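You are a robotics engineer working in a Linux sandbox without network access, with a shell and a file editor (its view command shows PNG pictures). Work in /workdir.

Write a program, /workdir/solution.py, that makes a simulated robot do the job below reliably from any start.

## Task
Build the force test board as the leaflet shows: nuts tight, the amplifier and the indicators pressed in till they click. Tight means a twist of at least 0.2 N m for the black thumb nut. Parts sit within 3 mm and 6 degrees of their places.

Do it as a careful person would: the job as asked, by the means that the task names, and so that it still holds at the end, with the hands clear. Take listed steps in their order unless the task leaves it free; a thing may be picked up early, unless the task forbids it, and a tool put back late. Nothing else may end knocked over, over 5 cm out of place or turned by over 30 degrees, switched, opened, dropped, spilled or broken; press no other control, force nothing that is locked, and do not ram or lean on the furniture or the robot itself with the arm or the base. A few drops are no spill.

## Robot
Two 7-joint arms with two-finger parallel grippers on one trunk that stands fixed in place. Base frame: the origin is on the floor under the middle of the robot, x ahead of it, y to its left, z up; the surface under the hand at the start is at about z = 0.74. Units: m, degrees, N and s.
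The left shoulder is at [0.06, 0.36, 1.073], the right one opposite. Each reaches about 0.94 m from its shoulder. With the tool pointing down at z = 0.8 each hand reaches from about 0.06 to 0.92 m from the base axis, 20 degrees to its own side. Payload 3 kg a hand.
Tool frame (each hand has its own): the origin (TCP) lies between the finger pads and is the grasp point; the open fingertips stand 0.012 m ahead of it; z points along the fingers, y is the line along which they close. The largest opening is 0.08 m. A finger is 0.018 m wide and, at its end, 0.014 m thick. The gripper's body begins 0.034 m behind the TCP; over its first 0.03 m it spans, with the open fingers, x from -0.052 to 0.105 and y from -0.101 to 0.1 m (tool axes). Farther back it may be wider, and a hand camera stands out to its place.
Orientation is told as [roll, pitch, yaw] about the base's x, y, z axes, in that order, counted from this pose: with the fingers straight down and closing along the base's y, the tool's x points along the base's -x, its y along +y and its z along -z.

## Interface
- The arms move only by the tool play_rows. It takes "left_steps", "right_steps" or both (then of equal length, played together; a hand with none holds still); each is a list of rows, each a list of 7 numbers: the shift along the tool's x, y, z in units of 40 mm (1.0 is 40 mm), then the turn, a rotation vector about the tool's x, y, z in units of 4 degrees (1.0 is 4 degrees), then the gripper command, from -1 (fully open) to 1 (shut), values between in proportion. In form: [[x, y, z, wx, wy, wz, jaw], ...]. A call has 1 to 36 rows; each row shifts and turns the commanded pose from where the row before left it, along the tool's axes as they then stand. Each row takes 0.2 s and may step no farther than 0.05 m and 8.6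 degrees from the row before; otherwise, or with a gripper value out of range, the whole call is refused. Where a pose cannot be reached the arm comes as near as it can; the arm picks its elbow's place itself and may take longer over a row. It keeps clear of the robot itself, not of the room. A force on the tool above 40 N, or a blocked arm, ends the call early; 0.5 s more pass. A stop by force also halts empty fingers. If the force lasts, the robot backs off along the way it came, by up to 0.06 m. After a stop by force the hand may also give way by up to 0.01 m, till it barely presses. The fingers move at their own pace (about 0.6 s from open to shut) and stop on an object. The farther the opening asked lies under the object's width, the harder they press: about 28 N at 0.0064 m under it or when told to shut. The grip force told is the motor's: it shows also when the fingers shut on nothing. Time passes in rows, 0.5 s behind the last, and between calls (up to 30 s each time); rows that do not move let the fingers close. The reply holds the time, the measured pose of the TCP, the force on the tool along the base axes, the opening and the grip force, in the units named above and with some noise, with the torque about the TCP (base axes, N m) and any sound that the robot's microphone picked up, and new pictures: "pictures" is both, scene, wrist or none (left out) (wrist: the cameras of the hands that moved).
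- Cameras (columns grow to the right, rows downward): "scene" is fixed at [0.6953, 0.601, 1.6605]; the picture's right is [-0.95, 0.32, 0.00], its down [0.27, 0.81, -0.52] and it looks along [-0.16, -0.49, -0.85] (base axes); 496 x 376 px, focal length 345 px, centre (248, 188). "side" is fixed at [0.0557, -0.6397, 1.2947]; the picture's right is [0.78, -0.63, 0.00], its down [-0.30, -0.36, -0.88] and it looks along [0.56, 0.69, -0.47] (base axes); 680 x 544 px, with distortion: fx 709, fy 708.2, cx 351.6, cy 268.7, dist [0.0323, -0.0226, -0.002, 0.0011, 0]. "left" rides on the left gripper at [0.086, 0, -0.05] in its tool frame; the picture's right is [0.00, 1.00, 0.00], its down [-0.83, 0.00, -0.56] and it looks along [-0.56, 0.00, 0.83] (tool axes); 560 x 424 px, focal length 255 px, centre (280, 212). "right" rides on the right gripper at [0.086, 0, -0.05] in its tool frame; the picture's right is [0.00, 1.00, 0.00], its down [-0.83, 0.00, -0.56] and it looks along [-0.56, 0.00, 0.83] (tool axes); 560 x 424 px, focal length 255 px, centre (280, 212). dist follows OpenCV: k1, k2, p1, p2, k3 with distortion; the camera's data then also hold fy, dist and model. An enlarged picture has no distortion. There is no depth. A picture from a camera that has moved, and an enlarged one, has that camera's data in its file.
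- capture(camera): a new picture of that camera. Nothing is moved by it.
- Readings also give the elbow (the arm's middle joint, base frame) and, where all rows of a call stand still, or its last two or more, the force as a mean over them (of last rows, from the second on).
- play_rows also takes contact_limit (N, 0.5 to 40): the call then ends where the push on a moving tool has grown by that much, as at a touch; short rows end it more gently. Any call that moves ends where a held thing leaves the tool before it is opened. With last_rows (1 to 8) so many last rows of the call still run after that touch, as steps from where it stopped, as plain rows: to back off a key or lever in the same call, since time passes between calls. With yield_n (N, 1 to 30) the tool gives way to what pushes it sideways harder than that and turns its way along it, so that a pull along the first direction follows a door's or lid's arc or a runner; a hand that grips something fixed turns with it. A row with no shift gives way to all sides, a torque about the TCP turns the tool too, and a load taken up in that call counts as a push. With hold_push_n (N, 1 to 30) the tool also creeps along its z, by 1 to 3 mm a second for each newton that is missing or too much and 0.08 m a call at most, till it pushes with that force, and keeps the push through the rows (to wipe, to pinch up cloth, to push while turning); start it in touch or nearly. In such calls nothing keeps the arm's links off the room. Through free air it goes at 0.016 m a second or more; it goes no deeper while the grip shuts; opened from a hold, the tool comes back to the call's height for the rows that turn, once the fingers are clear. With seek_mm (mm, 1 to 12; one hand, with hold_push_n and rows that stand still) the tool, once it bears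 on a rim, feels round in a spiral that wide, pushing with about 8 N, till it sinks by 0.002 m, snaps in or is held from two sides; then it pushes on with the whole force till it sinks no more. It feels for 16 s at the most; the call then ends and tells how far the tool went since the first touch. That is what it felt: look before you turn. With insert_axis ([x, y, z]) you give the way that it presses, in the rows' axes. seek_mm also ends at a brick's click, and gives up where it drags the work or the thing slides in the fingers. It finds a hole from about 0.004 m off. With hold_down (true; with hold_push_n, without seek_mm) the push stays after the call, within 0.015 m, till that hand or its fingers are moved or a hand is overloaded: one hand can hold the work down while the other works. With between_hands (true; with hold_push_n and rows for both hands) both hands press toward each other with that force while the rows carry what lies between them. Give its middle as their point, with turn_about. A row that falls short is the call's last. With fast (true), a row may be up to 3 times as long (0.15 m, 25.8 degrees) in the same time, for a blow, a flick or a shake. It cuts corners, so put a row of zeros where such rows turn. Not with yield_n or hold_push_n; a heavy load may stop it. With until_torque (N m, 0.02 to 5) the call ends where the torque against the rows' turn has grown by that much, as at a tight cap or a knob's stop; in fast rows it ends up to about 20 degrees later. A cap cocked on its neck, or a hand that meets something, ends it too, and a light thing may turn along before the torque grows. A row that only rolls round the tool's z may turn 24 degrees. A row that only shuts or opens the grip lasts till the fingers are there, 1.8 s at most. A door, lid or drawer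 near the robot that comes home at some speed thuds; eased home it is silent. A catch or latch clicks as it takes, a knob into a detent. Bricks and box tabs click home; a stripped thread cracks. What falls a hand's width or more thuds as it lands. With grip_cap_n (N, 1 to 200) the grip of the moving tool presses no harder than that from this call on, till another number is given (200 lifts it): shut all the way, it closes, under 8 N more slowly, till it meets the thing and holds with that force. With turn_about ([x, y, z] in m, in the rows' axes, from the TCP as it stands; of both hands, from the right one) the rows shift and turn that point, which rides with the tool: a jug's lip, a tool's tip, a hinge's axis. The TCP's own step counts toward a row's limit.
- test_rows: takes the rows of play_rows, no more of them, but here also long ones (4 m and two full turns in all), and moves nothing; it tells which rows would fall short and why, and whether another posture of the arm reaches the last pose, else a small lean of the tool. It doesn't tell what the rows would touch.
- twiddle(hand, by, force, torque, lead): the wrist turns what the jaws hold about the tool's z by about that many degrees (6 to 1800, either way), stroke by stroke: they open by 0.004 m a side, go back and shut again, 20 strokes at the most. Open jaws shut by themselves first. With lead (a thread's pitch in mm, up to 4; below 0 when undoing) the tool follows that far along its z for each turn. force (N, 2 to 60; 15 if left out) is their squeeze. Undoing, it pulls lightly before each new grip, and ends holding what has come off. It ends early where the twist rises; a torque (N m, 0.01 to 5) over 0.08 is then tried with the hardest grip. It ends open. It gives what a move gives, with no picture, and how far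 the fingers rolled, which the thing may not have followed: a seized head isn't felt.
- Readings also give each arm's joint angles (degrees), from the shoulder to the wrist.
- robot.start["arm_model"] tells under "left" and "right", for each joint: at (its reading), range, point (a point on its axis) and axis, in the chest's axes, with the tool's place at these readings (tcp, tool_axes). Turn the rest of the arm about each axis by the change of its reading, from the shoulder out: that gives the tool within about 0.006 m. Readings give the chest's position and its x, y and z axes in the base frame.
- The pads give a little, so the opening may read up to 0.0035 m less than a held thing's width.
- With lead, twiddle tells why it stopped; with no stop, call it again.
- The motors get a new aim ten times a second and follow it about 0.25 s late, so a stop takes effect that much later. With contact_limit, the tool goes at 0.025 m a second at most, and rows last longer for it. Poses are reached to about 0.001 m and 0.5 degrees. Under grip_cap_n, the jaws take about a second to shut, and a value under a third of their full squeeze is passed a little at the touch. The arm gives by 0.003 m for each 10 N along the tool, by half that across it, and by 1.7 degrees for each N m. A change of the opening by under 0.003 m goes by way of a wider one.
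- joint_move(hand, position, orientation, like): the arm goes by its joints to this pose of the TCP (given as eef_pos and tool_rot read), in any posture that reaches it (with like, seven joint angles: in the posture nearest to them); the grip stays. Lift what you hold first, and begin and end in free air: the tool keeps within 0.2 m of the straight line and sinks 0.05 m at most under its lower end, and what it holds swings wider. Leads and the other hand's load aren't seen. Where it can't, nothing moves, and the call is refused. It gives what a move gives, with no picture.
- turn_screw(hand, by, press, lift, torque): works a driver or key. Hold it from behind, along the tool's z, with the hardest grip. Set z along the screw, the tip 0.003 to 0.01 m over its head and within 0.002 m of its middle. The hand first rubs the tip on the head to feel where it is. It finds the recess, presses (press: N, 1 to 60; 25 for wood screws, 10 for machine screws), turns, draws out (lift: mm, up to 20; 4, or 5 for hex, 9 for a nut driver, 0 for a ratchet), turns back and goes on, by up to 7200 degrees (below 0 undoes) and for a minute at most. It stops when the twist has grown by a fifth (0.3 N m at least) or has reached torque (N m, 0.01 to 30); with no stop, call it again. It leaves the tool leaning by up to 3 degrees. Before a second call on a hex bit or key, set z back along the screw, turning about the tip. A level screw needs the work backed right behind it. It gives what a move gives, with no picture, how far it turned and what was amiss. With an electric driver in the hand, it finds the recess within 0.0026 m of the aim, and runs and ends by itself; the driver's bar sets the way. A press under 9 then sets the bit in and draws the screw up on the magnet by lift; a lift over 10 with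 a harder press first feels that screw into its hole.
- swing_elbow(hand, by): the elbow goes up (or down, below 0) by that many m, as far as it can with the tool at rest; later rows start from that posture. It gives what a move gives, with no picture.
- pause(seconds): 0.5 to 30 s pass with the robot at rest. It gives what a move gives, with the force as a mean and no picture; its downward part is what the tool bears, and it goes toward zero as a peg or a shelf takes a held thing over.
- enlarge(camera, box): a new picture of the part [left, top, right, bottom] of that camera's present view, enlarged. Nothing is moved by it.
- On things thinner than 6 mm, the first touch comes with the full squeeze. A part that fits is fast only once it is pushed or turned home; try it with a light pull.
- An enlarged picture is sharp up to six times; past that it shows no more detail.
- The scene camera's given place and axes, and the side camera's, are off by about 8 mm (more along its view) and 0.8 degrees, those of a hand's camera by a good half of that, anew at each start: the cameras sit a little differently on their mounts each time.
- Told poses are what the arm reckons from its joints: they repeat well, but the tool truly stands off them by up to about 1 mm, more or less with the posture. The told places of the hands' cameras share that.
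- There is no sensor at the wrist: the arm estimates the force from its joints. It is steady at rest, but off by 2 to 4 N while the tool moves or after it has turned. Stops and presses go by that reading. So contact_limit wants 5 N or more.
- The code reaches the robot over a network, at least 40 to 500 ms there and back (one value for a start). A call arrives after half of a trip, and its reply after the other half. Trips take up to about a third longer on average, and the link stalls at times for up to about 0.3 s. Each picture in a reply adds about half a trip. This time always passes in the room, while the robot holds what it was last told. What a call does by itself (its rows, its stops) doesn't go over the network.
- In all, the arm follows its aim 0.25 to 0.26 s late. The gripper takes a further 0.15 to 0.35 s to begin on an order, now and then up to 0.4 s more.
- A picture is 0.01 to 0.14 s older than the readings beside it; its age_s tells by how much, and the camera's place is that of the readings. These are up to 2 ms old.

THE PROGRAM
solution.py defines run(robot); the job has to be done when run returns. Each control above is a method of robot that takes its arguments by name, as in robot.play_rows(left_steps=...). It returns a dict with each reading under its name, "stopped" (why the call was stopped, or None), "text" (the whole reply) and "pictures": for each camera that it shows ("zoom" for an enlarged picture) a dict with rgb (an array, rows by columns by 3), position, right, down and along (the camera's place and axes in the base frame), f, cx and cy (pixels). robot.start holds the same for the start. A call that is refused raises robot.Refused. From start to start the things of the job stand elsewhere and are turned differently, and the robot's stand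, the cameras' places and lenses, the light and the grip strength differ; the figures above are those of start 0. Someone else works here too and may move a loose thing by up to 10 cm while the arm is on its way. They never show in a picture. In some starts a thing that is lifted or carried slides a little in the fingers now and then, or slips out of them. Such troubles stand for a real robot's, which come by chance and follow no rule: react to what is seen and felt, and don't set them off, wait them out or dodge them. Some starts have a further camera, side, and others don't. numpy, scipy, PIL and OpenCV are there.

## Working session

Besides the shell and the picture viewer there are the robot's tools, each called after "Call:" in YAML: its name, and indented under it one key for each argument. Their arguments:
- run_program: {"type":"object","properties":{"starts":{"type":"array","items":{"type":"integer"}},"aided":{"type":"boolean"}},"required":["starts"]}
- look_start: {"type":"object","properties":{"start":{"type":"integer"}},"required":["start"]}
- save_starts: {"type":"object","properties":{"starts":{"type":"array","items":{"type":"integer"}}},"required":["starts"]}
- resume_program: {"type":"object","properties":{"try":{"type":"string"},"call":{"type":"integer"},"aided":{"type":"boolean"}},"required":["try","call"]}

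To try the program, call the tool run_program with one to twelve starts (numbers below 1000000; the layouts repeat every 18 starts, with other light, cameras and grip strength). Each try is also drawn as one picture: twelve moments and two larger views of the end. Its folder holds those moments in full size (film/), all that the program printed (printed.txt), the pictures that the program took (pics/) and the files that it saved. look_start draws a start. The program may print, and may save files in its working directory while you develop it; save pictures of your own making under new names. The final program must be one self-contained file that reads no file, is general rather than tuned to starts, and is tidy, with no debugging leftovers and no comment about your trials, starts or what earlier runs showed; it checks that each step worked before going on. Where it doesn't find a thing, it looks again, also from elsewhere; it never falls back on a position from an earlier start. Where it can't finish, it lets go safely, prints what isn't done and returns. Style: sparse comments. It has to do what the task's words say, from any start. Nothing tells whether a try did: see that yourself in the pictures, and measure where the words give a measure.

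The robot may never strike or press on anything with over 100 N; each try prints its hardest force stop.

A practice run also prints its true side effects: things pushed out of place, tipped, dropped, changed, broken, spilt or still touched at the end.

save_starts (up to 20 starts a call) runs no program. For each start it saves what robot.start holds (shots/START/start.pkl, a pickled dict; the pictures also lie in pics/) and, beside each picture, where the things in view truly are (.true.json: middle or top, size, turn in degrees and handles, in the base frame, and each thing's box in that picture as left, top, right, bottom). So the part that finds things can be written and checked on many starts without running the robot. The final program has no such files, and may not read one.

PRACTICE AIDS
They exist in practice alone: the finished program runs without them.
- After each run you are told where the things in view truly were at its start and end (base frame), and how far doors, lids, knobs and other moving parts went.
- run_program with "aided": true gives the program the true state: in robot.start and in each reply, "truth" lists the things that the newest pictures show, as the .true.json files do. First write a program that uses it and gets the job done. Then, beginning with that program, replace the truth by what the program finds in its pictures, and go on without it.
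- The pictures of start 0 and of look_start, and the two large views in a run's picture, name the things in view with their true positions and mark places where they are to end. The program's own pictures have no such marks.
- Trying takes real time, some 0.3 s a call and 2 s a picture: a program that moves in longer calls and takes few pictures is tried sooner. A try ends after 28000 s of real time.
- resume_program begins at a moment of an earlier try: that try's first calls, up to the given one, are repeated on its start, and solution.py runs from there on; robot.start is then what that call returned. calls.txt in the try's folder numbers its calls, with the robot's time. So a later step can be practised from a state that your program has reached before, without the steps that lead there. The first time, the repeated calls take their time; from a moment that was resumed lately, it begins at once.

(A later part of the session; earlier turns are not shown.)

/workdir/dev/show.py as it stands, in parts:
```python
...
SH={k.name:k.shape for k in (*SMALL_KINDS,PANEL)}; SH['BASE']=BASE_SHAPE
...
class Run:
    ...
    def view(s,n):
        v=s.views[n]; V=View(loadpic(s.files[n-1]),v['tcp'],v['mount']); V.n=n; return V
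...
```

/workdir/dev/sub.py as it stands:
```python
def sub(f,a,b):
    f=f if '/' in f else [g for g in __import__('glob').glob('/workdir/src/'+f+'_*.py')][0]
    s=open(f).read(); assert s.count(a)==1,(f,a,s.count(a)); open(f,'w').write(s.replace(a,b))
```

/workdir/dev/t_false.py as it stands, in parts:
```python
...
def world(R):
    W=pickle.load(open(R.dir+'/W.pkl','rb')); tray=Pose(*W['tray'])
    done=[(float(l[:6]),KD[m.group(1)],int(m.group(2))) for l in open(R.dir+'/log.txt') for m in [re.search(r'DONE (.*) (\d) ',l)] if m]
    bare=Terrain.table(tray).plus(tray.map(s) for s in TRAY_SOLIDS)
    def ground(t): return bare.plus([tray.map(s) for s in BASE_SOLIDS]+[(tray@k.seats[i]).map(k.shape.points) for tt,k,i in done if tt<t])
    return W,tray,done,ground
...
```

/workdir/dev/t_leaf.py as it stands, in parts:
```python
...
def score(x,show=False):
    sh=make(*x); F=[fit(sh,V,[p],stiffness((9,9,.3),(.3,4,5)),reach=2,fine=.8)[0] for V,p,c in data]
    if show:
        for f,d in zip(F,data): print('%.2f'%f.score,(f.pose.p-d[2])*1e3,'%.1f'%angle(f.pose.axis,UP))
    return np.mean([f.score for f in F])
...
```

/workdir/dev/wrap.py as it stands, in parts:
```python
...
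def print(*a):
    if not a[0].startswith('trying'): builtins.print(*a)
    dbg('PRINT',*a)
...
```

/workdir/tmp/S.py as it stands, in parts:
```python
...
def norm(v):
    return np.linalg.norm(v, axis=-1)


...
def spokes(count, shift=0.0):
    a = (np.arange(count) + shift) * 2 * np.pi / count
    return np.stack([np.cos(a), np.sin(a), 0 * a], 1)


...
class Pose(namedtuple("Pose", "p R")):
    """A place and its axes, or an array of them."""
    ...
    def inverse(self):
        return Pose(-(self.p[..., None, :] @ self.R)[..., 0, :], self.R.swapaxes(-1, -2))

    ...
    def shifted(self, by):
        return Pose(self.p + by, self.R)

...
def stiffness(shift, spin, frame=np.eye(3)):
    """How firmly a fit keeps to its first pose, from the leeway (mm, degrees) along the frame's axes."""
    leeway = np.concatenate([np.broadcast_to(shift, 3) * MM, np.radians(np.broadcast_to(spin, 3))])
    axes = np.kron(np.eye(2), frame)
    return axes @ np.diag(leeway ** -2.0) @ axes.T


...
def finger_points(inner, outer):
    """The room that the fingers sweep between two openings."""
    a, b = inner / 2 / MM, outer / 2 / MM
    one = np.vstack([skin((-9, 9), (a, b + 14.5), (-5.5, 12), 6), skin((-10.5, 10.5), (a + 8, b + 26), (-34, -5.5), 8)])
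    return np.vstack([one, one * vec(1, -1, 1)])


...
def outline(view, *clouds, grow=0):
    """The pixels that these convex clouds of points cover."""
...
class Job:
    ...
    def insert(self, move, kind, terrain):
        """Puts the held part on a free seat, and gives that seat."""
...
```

```bash
cd /workdir && cat > dev/t_board.py <<'E'
import sys; sys.path.insert(0,'/workdir/dev')
from t_false import *
for d in sorted(glob.glob('runs/016_start*')):
    R=Run(os.path.basename(d)); W,tray,done,ground=world(R)
    for i,r in enumerate(R.rec):
        if r['tag']!='board': continue
        prior=Pose(*r['first']); old=Pose(*r['pose'])
        if norm((old.p-prior.p)[:2])<1.2*MM: continue
        base=r['kind']=='BASE'; shape=SH[r['kind']]; board=prior if base else prior@PANEL.seats[0].inverse()
        covers=[(board@k.seats[j]).map(k.shape.points) for t,k,j in done if t<r['t'] and k in ((AMPLIFIER,) if base else (NUT,GREEN_LAMP,RED_LAMP))]
        views=[R.view(n) for n in r['views']]
        for v in views:
            w=R.views[v.n]['width']; extra=[Pose(*q['first' if q['tag']=='gauge' else 'pose']).map(SH[q['kind']].points) for q in R.rec if q['views']==[v.n] and q['tag'] in('hand','gauge')]
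            v.hidden=outline(v,*covers,*np.split(v.tool.map(finger_points(w,w)),2),*extra,grow=3)
        fs=fit(shape,views,[prior.shifted(2*MM*w) for w in (0*UP,*spokes(6))],stiffness((2,2,.5),(.05,.05,.3)),reach=2.5)
        print(R.start,r['views'],r['kind'],[q['tag'] for q in R.rec if q['views']==r['views'] and q is not r],' '.join('%.2f(%.1f,%.1f)'%(f.score,*((f.pose.p-prior.p)[:2]*1e3)) for f in fs))
E
python dev/t_board.py
```

```text
63 [28] BASE ['hand'] 0.81(-1.7,0.7) 0.81(-1.7,0.8) 0.81(-1.7,0.8) 0.80(-1.7,0.7) 0.72(-1.7,-1.6) 0.71(-1.7,-1.7) 0.07(1.6,0.7)
63 [29] BASE ['gauge'] 0.78(1.7,-0.0) 0.77(1.6,1.7) 0.59(-0.1,-0.1) 0.59(0.8,-1.4) 0.55(0.0,-1.2) 0.51(0.0,1.5) 0.50(0.0,0.0)
63 [30] BASE ['gauge'] 0.78(-0.1,1.7) 0.75(-0.1,-0.1) 0.65(-0.9,1.7) 0.58(-0.8,-2.1) 0.56(-1.7,-0.4) 0.50(0.9,-0.1) 0.50(0.9,-1.7)
63 [31] BASE ['gauge'] 0.75(-1.0,-2.3) 0.67(-0.9,1.6) 0.65(-1.0,1.7) 0.64(-1.0,-0.0) 0.61(-0.7,-1.7) 0.47(-1.5,-0.0) 0.44(-0.4,0.8)
63 [35] BASE ['hand'] 0.88(1.7,-0.5) 0.88(1.7,-0.5) 0.88(1.7,-0.5) 0.88(1.7,-0.5) 0.77(1.7,2.0) 0.77(1.6,2.0) 0.32(-0.3,-0.5)
63 [41] BASE ['hand'] 0.58(-2.4,-0.6) 0.58(-0.4,0.3) 0.56(-0.4,0.2) 0.54(-0.3,0.3) 0.52(-0.4,0.1) 0.51(-0.3,0.2) 0.51(-0.3,0.1)
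63 [47] BASE ['hand'] 0.52(-0.5,1.2) 0.51(-0.3,1.2) 0.51(-0.2,1.1) 0.51(-0.3,1.1) 0.50(-0.5,1.2) 0.40(-0.2,0.2) 0.40(-0.3,0.2)
63 [52] BASE ['hand'] 0.67(1.9,-0.1) 0.65(1.9,1.3) 0.65(1.9,0.8) 0.65(1.9,0.8) 0.46(0.7,1.6) 0.45(0.4,0.7) 0.41(1.3,-1.1)
63 [58] BASE ['gauge'] 0.68(-0.8,1.0) 0.68(-0.6,1.1) 0.68(-0.6,1.0) 0.66(-0.5,1.2) 0.64(-0.3,1.2) 0.46(-0.6,-1.3) 0.46(-0.5,-1.2)
63 [63] BASE ['hand'] 0.72(2.1,-2.2) 0.68(2.0,-1.9) 0.67(2.1,-1.9) 0.48(2.0,1.5) 0.41(1.5,1.9) 0.25(-1.5,-2.0) 0.25(-1.6,-1.8)
63 [67, 68] BASE [] 0.49(-1.3,2.0) 0.49(-1.5,1.9) 0.48(-1.4,2.0) 0.48(-1.5,2.0) 0.47(-1.6,1.9) 0.46(-1.8,1.3) 0.31(-1.4,-0.3)
63 [75] panel ['hand'] 0.84(-0.0,-2.2) 0.83(-0.0,-2.2) 0.83(0.0,-2.1) 0.83(-0.0,-2.1) 0.82(-0.1,-2.2) 0.34(-0.2,0.0) 0.31(-0.3,1.1)
63 [114] panel ['hand'] 0.82(-0.4,2.2) 0.81(-0.5,2.2) 0.80(-0.4,2.1) 0.79(-0.4,2.1) 0.42(-0.5,-1.1) 0.41(-0.8,-0.3) 0.40(-0.6,-0.8)
64 [28] BASE ['hand'] 0.57(0.4,-1.7) 0.55(0.3,0.0) 0.53(-1.1,0.0) 0.52(0.3,1.7) 0.52(0.2,-0.0) 0.49(-1.1,-1.7) 0.46(0.1,1.7)
64 [29] BASE ['gauge'] 0.72(1.3,0.0) 0.72(1.3,-1.7) 0.68(1.2,2.1) 0.60(-0.3,-1.7) 0.54(-0.2,0.1) 0.50(-0.3,1.6) 0.36(-1.3,0.3)
64 [33] BASE ['hand'] 0.84(-1.4,1.7) 0.84(-1.4,1.7) 0.84(-1.4,1.7) 0.84(-1.4,1.7) 0.68(-1.4,-1.7) 0.68(-1.4,-1.7) 0.26(1.6,1.7)
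64 [35] BASE ['hand'] 0.64(-0.2,2.9) 0.64(-0.1,-1.4) 0.64(-0.1,2.9) 0.63(-0.0,-0.3) 0.63(0.1,-0.3) 0.62(-0.0,-1.5) 0.42(-1.5,-0.3)
64 [36] BASE ['hand'] 0.49(0.1,1.4) 0.48(0.1,-0.0) 0.48(0.2,1.4) 0.48(0.2,-0.0) 0.42(0.2,-1.7) 0.41(-0.9,-0.0) 0.39(-0.8,-1.7)
64 [37] BASE ['gauge'] 0.65(-0.6,-4.3) 0.54(0.0,-3.7) 0.36(-0.7,0.8) 0.33(-0.1,1.3) 0.32(0.1,1.7) 0.30(0.5,-0.8) 0.30(0.4,-0.9)
64 [138] panel ['gauge'] 0.88(-0.9,-0.9) 0.88(-0.9,-0.9) 0.87(-0.9,-0.9) 0.87(-1.0,-0.9) 0.87(-1.0,-0.9) 0.87(-0.9,-0.8) 0.28(2.4,-0.9)
64 [172] panel ['gauge'] 0.69(-0.0,1.7) 0.69(-0.2,1.7) 0.65(0.1,0.0) 0.65(-0.1,0.0) 0.65(-0.3,-0.0) 0.59(-0.1,-1.7) 0.59(-0.3,-1.7)
64 [173] panel ['gauge'] 0.67(0.3,1.7) 0.67(0.1,1.7) 0.64(0.4,0.0) 0.64(0.2,-0.0) 0.63(-0.0,-0.0) 0.52(0.3,-1.7) 0.52(0.1,-1.7)
64 [174] panel ['gauge'] 0.79(-0.5,-2.8) 0.77(-0.4,-2.7) 0.61(-0.4,1.8) 0.60(-0.3,1.8) 0.54(-0.5,-0.2) 0.54(-0.4,-0.3) 0.54(-0.3,-0.3)
64 [185] panel ['gauge'] 0.71(-0.1,-1.7) 0.70(-0.1,1.7) 0.70(-0.0,1.7) 0.68(-0.2,-1.7) 0.65(-0.1,0.0) 0.65(-0.0,0.0) 0.22(-2.9,0.0)
65 [31] BASE ['hand'] 0.77(-2.1,-0.4) 0.77(-2.3,-0.5) 0.76(-2.0,-0.6) 0.76(-1.7,-0.5) 0.76(-1.2,-0.4) 0.75(-0.8,-0.5) 0.75(-1.3,-0.6)
65 [32] BASE ['gauge'] 0.82(1.6,1.7) 0.82(1.6,1.7) 0.81(1.6,-0.4) 0.81(1.7,-0.4) 0.79(1.6,-0.2) 0.74(1.6,-1.8) 0.74(1.6,-1.8)
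65 [36] BASE ['hand'] 0.74(0.8,-1.7) 0.74(0.6,-1.7) 0.74(0.7,-1.7) 0.68(0.0,-1.9) 0.68(0.1,-1.9) 0.35(-0.0,0.8) 0.31(0.5,0.9)
65 [125] panel ['gauge'] 0.71(0.2,-1.7) 0.70(0.1,-0.0) 0.69(0.2,1.7) 0.69(0.2,0.0) 0.50(-1.0,1.7) 0.48(-1.0,-0.0) 0.45(-0.5,-1.7)
65 [126] panel ['gauge'] 0.77(-0.1,-1.7) 0.77(0.0,-1.7) 0.72(-0.0,0.0) 0.72(0.0,0.0) 0.68(0.1,1.7) 0.46(-0.4,1.7) 0.43(-1.1,-0.0)
65 [127] panel ['gauge'] 0.73(-0.1,-1.7) 0.69(-0.2,0.0) 0.68(-0.1,0.0) 0.67(-0.1,1.7) 0.59(-0.7,-1.7) 0.47(-0.6,1.7) 0.45(-1.2,-0.0)
65 [128] panel ['gauge'] 0.79(0.0,1.7) 0.79(-0.1,1.7) 0.73(0.1,0.0) 0.72(-0.0,0.0) 0.72(-0.1,-0.0) 0.66(0.0,-1.7) 0.66(-0.1,-1.7)
65 [129] panel ['gauge'] 0.73(-0.0,-1.7) 0.73(0.1,-1.7) 0.70(0.1,0.0) 0.70(0.2,0.1) 0.70(0.1,1.9) 0.70(0.0,1.9) 0.36(-3.4,0.0)
65 [136] panel ['hand'] 0.32(-0.3,-2.4) 0.32(-0.4,-2.3) 0.30(-0.4,-0.1) 0.30(-0.2,-0.1) 0.30(-0.3,-0.1) 0.28(-0.3,2.3) 0.27(-0.2,2.4)
65 [137] panel ['gauge'] 0.61(-0.2,1.7) 0.61(-0.1,1.8) 0.53(-0.1,0.0) 0.53(-0.2,0.0) 0.53(-0.3,-0.0) 0.52(-0.2,-1.7) 0.52(-0.3,-1.7)
65 [141] panel ['hand'] 0.80(0.1,3.7) 0.80(0.1,3.7) 0.28(0.0,0.5) 0.28(0.1,0.5) 0.28(0.0,-1.8) 0.26(-0.0,-1.9) 0.22(-0.7,0.4)
65 [142] panel ['gauge'] 0.63(0.1,1.7) 0.63(0.1,1.7) 0.60(0.1,-0.0) 0.60(0.1,0.0) 0.52(0.1,-1.7) 0.52(0.0,-1.7) 0.38(-2.2,0.0)
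66 [29] BASE ['gauge'] 0.72(-0.4,1.3) 0.66(0.7,1.6) 0.63(-0.4,-0.2) 0.62(-0.4,-0.2) 0.61(-0.4,-0.3) 0.45(1.0,-0.1) 0.44(0.9,-0.2)
66 [34] BASE ['hand'] 0.76(-0.6,-3.0) 0.73(-0.6,-3.0) 0.61(-0.6,1.8) 0.61(-0.5,1.8) 0.58(-0.6,-0.2) 0.57(-0.6,-0.2) 0.56(-0.5,-0.2)
66 [81] panel ['hand'] 0.82(0.9,0.9) 0.82(0.9,0.8) 0.82(0.9,0.8) 0.82(0.8,0.8) 0.82(0.9,0.8) 0.82(0.9,0.9) 0.81(0.8,0.8)
66 [84] panel ['gauge'] 0.84(-1.6,0.7) 0.84(-1.5,0.7) 0.83(-1.6,0.7) 0.83(-1.5,0.6) 0.83(-1.7,0.6) 0.83(-1.7,0.6) 0.19(1.7,0.5)
66 [103] panel ['gauge'] 0.79(0.1,1.7) 0.78(0.1,-1.7) 0.78(0.2,-1.7) 0.78(0.1,-0.0) 0.78(0.2,-0.0) 0.77(0.2,1.7) 0.21(2.5,-0.0)
66 [107] panel ['hand'] 0.84(0.3,-1.6) 0.84(0.3,-1.5) 0.84(0.3,-1.5) 0.83(0.4,-1.4) 0.83(0.4,-1.4) 0.82(0.4,-1.3) 0.80(0.4,-1.3)
67 [36] BASE ['gauge'] 0.82(1.0,-1.7) 0.81(-0.4,-1.7) 0.81(1.0,1.2) 0.81(1.0,-0.0) 0.73(-0.3,-0.0) 0.69(-0.5,2.1) 0.46(-2.0,-0.0)
68 [28] BASE ['hand'] 0.62(-0.1,-1.7) 0.59(-0.1,1.7) 0.58(-0.5,-0.0) 0.55(-0.0,0.0) 0.50(0.1,-1.7) 0.47(0.2,1.7) 0.47(0.2,-0.0)
68 [41] BASE ['hand'] 0.62(-0.4,1.7) 0.62(-0.4,1.7) 0.61(-0.4,1.6) 0.61(-0.4,1.6) 0.61(-0.4,1.6) 0.58(-0.4,-2.5) 0.57(-0.4,-2.5)
68 [52] BASE ['hand'] 0.52(1.5,-0.2) 0.50(1.3,-0.4) 0.47(0.6,-0.4) 0.45(0.4,-0.4) 0.44(1.0,-0.1) 0.44(0.3,-0.5) 0.44(0.2,-0.6)
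68 [72] BASE ['hand'] 0.59(1.3,0.7) 0.59(0.9,0.7) 0.55(1.3,0.2) 0.55(1.1,0.2) 0.54(1.1,-0.1) 0.49(0.2,0.0) 0.42(-0.4,0.3)
68 [85] BASE ['hand'] 0.50(-0.5,-1.2) 0.48(-0.8,-1.2) 0.48(-0.7,-0.9) 0.48(-0.9,-0.9) 0.38(-0.9,1.5) 0.36(-0.6,1.4) 0.29(1.1,-1.0)
68 [106] panel ['gauge'] 0.85(-1.0,1.0) 0.84(-1.0,0.9) 0.84(-1.1,1.0) 0.84(-1.0,0.9) 0.82(-1.1,0.9) 0.82(-1.1,0.9) 0.12(1.3,0.8)
68 [136] panel ['hand'] 0.79(-1.9,0.2) 0.79(-2.0,0.3) 0.76(-1.6,0.2) 0.76(-1.5,0.3) 0.76(-1.7,0.3) 0.76(-1.6,0.3) 0.76(-1.8,0.3)
68 [137] panel ['gauge'] 0.56(0.4,-1.7) 0.54(0.2,-1.7) 0.51(0.1,1.9) 0.51(0.3,1.7) 0.50(0.3,0.0) 0.50(-0.1,0.0) 0.49(0.5,-0.0)
69 [43] BASE ['hand'] 0.78(1.2,-0.2) 0.67(1.2,-1.9) 0.62(1.2,2.7) 0.44(-0.3,-0.2) 0.44(-0.2,-0.2) 0.42(-0.2,2.7) 0.34(-0.2,-1.9)
69 [49] BASE ['hand'] 0.68(0.2,1.4) 0.67(0.0,1.4) 0.66(-0.1,1.4) 0.65(-0.0,1.7) 0.65(0.1,1.6) 0.51(0.3,-2.7) 0.48(0.1,-2.7)
69 [55] BASE ['gauge'] 0.76(0.3,-2.1) 0.74(0.3,-2.1) 0.74(0.3,-1.0) 0.73(0.2,-1.0) 0.72(0.2,-1.0) 0.62(0.2,1.3) 0.62(0.2,1.3)
69 [60] BASE ['hand'] 0.66(-0.4,1.6) 0.66(-0.7,1.6) 0.66(-0.6,1.6) 0.65(-0.6,1.6) 0.65(-0.5,1.6) 0.31(-0.6,-2.3) 0.31(-0.4,-2.3)
69 [88] panel ['gauge'] 0.82(-1.1,-0.5) 0.82(-1.2,-0.5) 0.82(-1.2,-0.5) 0.82(-1.3,-0.5) 0.82(-1.2,-0.5) 0.82(-1.1,-0.5) 0.22(2.3,-0.4)
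69 [113] panel ['gauge'] 0.70(-0.2,-1.7) 0.69(-0.1,-1.7) 0.63(-0.0,1.7) 0.62(-0.1,1.7) 0.58(-0.1,-0.0) 0.58(-0.0,0.0) 0.57(0.0,0.0)
69 [117] panel ['hand'] 0.80(0.2,1.9) 0.80(0.3,1.9) 0.80(0.3,2.0) 0.80(0.3,2.0) 0.80(0.3,1.9) 0.39(0.3,-1.4) 0.39(0.2,-1.4)
69 [137] panel ['gauge'] 0.83(0.1,1.7) 0.83(0.1,1.7) 0.82(0.1,0.0) 0.82(-0.0,-0.0) 0.82(0.1,-0.0) 0.77(0.1,-2.3) 0.77(0.0,-2.4)
71 [110] panel ['gauge'] 0.63(0.0,1.7) 0.63(0.0,1.7) 0.61(-0.0,-1.7) 0.61(0.0,-1.7) 0.58(0.0,0.0) 0.58(0.1,0.0) 0.06(-1.7,-0.0)
71 [114] panel ['hand'] 0.80(-0.1,-1.5) 0.80(-0.1,-1.5) 0.79(-0.1,-1.4) 0.79(-0.0,-1.3) 0.79(0.0,-1.3) 0.78(-0.0,-1.1) 0.78(0.0,-1.1)
71 [121] panel ['gauge'] 0.56(0.3,1.7) 0.55(0.2,1.7) 0.54(0.3,0.0) 0.53(0.2,-0.0) 0.51(0.3,-1.7) 0.48(0.2,-1.7) 0.20(-1.2,-0.0)
72 [28] BASE ['hand'] 0.79(1.5,1.0) 0.76(1.5,0.9) 0.71(0.7,1.0) 0.67(0.9,1.0) 0.44(-2.4,1.0) 0.44(-2.4,1.1) 0.34(-2.4,-0.9)
72 [40] BASE ['gauge'] 0.77(-2.0,-0.9) 0.76(-2.0,-0.8) 0.75(-1.8,-0.8) 0.75(-1.8,-0.7) 0.72(-1.6,-0.4) 0.64(-1.3,0.2) 0.26(0.1,-0.6)
72 [44] BASE ['hand'] 0.72(0.4,2.4) 0.72(0.5,2.4) 0.61(0.5,-0.2) 0.60(0.4,-0.1) 0.60(0.4,-1.4) 0.60(0.4,-1.4) 0.24(-1.7,-0.1)
72 [45] BASE ['gauge'] 0.72(1.8,-0.6) 0.66(1.2,-0.7) 0.66(0.6,-0.6) 0.66(0.9,-0.7) 0.62(0.7,-0.7) 0.46(0.9,1.3) 0.45(0.7,1.3)
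72 [57] BASE ['hand'] 0.57(1.0,0.7) 0.57(-0.8,-0.4) 0.56(-0.9,-0.4) 0.56(-0.9,-0.3) 0.56(-0.8,-0.4) 0.55(1.0,0.8) 0.49(0.7,0.3)
72 [62] BASE ['hand'] 0.62(-1.2,0.4) 0.61(-1.4,0.6) 0.61(-1.5,0.5) 0.60(-1.4,-0.5) 0.43(0.2,0.5) 0.37(-0.2,0.9) 0.19(1.9,0.7)
72 [63] BASE ['hand'] 0.58(1.3,-0.2) 0.56(1.3,-0.8) 0.55(1.4,-0.4) 0.50(0.1,-0.8) 0.49(0.2,-0.6) 0.49(0.1,-0.7) 0.45(0.1,-0.1)
72 [64] BASE ['gauge'] 0.60(-0.7,-1.0) 0.60(-0.9,-1.0) 0.58(-0.9,0.3) 0.56(-0.8,0.4) 0.53(-0.7,0.0) 0.52(-0.9,-0.2) 0.52(-2.0,0.2)
72 [69] BASE ['gauge'] 0.74(-1.4,-0.0) 0.74(-1.5,-0.0) 0.73(-0.4,0.1) 0.72(-0.5,-0.1) 0.70(-0.3,-0.1) 0.69(-0.4,-0.1) 0.69(-1.4,0.1)
72 [101] panel ['hand'] 0.75(1.1,1.6) 0.75(0.6,1.4) 0.75(0.8,1.5) 0.74(0.9,1.6) 0.74(1.1,1.8) 0.70(0.4,0.7) 0.52(1.1,-0.0)
72 [107] panel ['hand'] 0.89(-1.0,-1.1) 0.89(-1.0,-1.0) 0.89(-1.0,-1.0) 0.88(-1.0,-0.8) 0.88(-1.0,-1.0) 0.88(-1.0,-1.1) 0.88(-1.0,-0.9)
72 [109] panel ['gauge'] 0.69(0.1,1.7) 0.69(0.2,1.7) 0.66(0.2,-0.0) 0.66(0.2,0.0) 0.62(0.1,-1.7) 0.62(0.2,-1.7) 0.34(-2.8,0.0)
72 [113] panel ['hand'] 0.92(-0.1,-1.6) 0.92(-0.1,-1.6) 0.92(-0.1,-1.6) 0.92(-0.1,-1.6) 0.92(-0.0,-1.6) 0.92(-0.0,-1.6) 0.91(-0.0,-1.6)
72 [126] panel ['gauge'] 0.84(0.0,1.7) 0.84(0.1,1.7) 0.83(0.1,-0.0) 0.83(-0.0,-0.0) 0.83(0.1,0.0) 0.82(0.1,-1.7) 0.80(0.0,-2.1)
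72 [127] panel ['gauge'] 0.82(-0.2,-1.7) 0.82(-0.1,-1.7) 0.82(-0.2,-0.0) 0.82(-0.1,0.0) 0.82(-0.0,0.0) 0.80(-0.1,1.7) 0.80(-0.1,1.7)
```

```bash
cd /workdir && python - <<'E'
import sys; sys.path.insert(0,'dev')
from sub import sub
sub('c','Fit = namedtuple("Fit", "pose score")','Fit = namedtuple("Fit", "pose score support")')
sub('c','return [Fit(Pose(p[k], R[k]), float(score[k])) for k','return [Fit(Pose(p[k], R[k]), float(score[k]), float(support[k])) for k')
E
sed -i "s|print(R.start,r\['views'\].*|b=max(fs,key=lambda f:f.support*(1-.03*norm(f.pose.p-prior.p)/MM)); seen=set(); print(R.start,r['views'],r['kind'][0],[q['tag'][0] for q in R.rec if q['views']==r['views'] and q is not r],' '.join('*'*(f is b)+'%.0f(%.1f,%.1f)'%(f.support,*((f.pose.p-prior.p)[:2]*1e3)) for f in sorted(fs,key=lambda f:(f is not b,-f.support)) if (k:=tuple(np.round((f.pose.p-prior.p)[:2]*1e3))) not in seen and not seen.add(k) and len(seen)<4))|" dev/t_board.py && python dev/t_board.py | sed "s/\[//g; s/\]//g; s/'//g" | paste - - | cut -c1-150
```

```text
63 28 B h *29(-1.7,0.7) 26(-1.7,-1.6) 2(1.6,0.7)	63 29 B g *20(-0.1,-0.1) 21(1.7,-0.0) 21(1.6,1.7)
63 30 B g *20(-0.1,1.7) 19(-0.1,-0.1) 17(-0.9,1.7)	63 31 B g *21(-0.9,1.6) 20(-1.0,-0.0) 19(-1.0,-2.3)
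63 35 B h *24(1.7,-0.5) 24(1.7,-0.5) 21(1.7,2.0)	63 41 B h *25(-2.4,-0.6) 23(-0.4,0.3)
63 47 B h *20(-0.5,1.2) 16(-0.2,0.2)	63 52 B h *42(1.9,-0.1) 41(1.9,1.3) 29(0.7,1.6)
63 58 B g *15(-0.8,1.0) 14(-0.5,1.2) 11(-0.6,-1.3)	63 63 B h *24(2.1,-2.2) 17(2.0,1.5) 8(-1.5,-2.0)
63 67, 68 B  *88(-1.3,2.0) 86(-1.6,1.9) 83(-1.8,1.3)	63 75 p h *60(-0.0,-2.2) 25(-0.2,0.0) 23(-0.3,1.1)
63 114 p h *26(-0.4,2.2) 13(-0.5,-1.1) 13(-0.8,-0.3)	64 28 B h *19(-1.1,0.0) 18(-1.1,-1.7) 18(0.2,-0.0)
64 29 B g *20(1.3,0.0) 19(1.3,-1.7) 19(1.2,2.1)	64 33 B h *20(-1.4,1.7) 13(-1.4,-1.7) 6(1.6,1.7)
64 35 B h *16(-0.2,2.9) 11(-0.1,-1.4) 11(-0.0,-0.3)	64 36 B h *10(0.1,1.4) 8(0.1,-0.0) 7(0.2,-1.7)
64 37 B g *24(-0.6,-4.3) 20(0.0,-3.7) 14(-0.7,0.8)	64 138 p g *50(-0.9,-0.9) 14(2.4,-0.9)
64 172 p g *7(-0.2,1.7) 7(0.1,0.0) 7(-0.1,-1.7)	64 173 p g *7(0.2,-0.0) 7(0.3,1.7) 6(0.3,-1.7)
64 174 p g *17(-0.4,-2.7) 12(-0.5,-0.2) 12(-0.4,1.8)	64 185 p g *10(-0.1,1.7) 10(-0.1,0.0) 10(-0.1,-1.7)
65 31 B h *61(-0.8,-0.5) 62(-2.1,-0.4) 62(-2.0,-0.6)	65 32 B g *21(1.6,-0.4) 21(1.6,1.7) 21(1.6,-1.8)
65 36 B h *33(0.8,-1.7) 32(0.0,-1.9) 14(-0.0,0.8)	65 125 p g *12(0.1,-0.0) 12(0.2,-1.7) 11(0.2,1.7)
65 126 p g *13(-0.0,0.0) 13(-0.1,-1.7) 12(0.1,1.7)	65 127 p g *13(-0.1,-1.7) 12(-0.2,0.0) 12(-0.1,1.7)
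65 128 p g *19(0.0,1.7) 17(0.1,0.0) 16(0.0,-1.7)	65 129 p g *16(0.1,1.9) 15(-0.0,-1.7) 15(0.2,0.1)
65 136 p h *8(-0.4,-0.1) 9(-0.3,-2.4) 8(-0.3,2.3)	65 137 p g *9(-0.2,1.7) 9(-0.1,0.0) 8(-0.2,-1.7)
65 141 p h *24(0.1,3.7) 8(0.0,0.5) 8(0.0,-1.8)	65 142 p g *10(0.1,1.7) 9(0.1,-0.0) 8(0.1,-1.7)
66 29 B g *23(-0.4,1.3) 22(0.7,1.6) 21(-0.4,-0.2)	66 34 B h *17(-0.6,-3.0) 12(-0.6,1.8) 12(-0.6,-0.2)
66 81 p h *41(0.8,0.8)	66 84 p g *28(-1.6,0.7) 28(-1.5,0.7) 8(1.7,0.5)
66 103 p g *12(0.1,1.7) 11(0.1,-1.7) 11(0.1,-0.0)	66 107 p h *47(0.3,-1.6) 47(0.3,-1.5)
67 36 B g *21(1.0,1.2) 20(1.0,-0.0) 20(1.0,-1.7)	68 28 B h *18(-0.5,-0.0) 19(-0.1,-1.7) 19(-0.1,1.7)
68 41 B h *32(-0.4,1.6) 31(-0.4,-2.5)	68 52 B h *21(1.5,-0.2) 20(1.3,-0.4) 18(0.4,-0.4)
68 72 B h *25(1.3,0.7) 23(1.3,0.2) 20(0.2,0.0)	68 85 B h *16(-0.5,-1.2) 12(-0.9,1.5) 12(-0.6,1.4)
68 106 p g *32(-1.0,1.0) 5(1.3,0.8)	68 136 p h *21(-1.5,0.3) 21(-1.6,0.2)
68 137 p g *6(0.1,1.9) 6(0.4,-1.7) 6(0.3,0.0)	69 43 B h *16(1.2,2.7) 15(1.2,-0.2) 12(1.2,-1.9)
69 49 B h *23(0.2,1.4) 22(-0.0,1.7) 18(0.3,-2.7)	69 55 B g *27(0.2,-1.0) 27(0.3,-2.1) 22(0.2,1.3)
69 60 B h *22(-0.4,1.6) 22(-0.7,1.6) 13(-0.6,-2.3)	69 88 p g *31(-1.1,-0.5) 31(-1.2,-0.5) 8(2.3,-0.4)
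69 113 p g *12(-0.2,-1.7) 11(-0.0,1.7) 11(-0.1,-0.0)	69 117 p h *22(0.2,1.9) 11(0.3,-1.4)
69 137 p g *20(0.1,0.0) 20(0.1,1.7) 20(0.1,-2.3)	71 110 p g *9(-0.0,-1.7) 8(0.0,1.7) 8(0.0,0.0)
71 114 p h *26(-0.1,-1.5) 26(-0.1,-1.5)	71 121 p g *9(0.3,0.0) 9(0.3,1.7) 9(0.3,-1.7)
72 28 B h *50(1.5,1.0) 48(1.5,0.9) 29(-2.4,1.0)	72 40 B g *28(-2.0,-0.9) 27(-1.6,-0.4) 24(-1.3,0.2)
72 44 B h *21(0.4,2.4) 15(0.4,-0.1) 13(0.4,-1.4)	72 45 B g *26(1.8,-0.6) 24(1.2,-0.7) 19(0.9,1.3)
72 57 B h *33(-0.8,-0.4) 32(1.0,0.7) 29(0.7,0.3)	72 62 B h *22(-1.2,0.4) 21(-1.4,0.6) 21(-1.5,0.5)
72 63 B h *25(1.3,-0.2) 24(1.3,-0.8) 21(0.1,-0.8)	72 64 B g *17(-0.7,-1.0) 16(-0.9,0.3) 14(-2.0,0.2)
72 69 B g *20(-0.4,0.1) 20(-1.4,-0.0) 20(-1.5,-0.0)	72 101 p h *57(0.6,1.4) 56(1.1,1.6) 52(0.4,0.7)
72 107 p h *35(-1.0,-1.0)	72 109 p g *9(0.2,-0.0) 9(0.1,1.7) 9(0.1,-1.7)
72 113 p h *55(-0.1,-1.6)	72 126 p g *21(0.1,-0.0) 22(0.0,-2.1) 22(0.1,1.7)
72 127 p g *20(-0.0,0.0) 20(-0.2,-1.7) 20(-0.1,1.7)	
```

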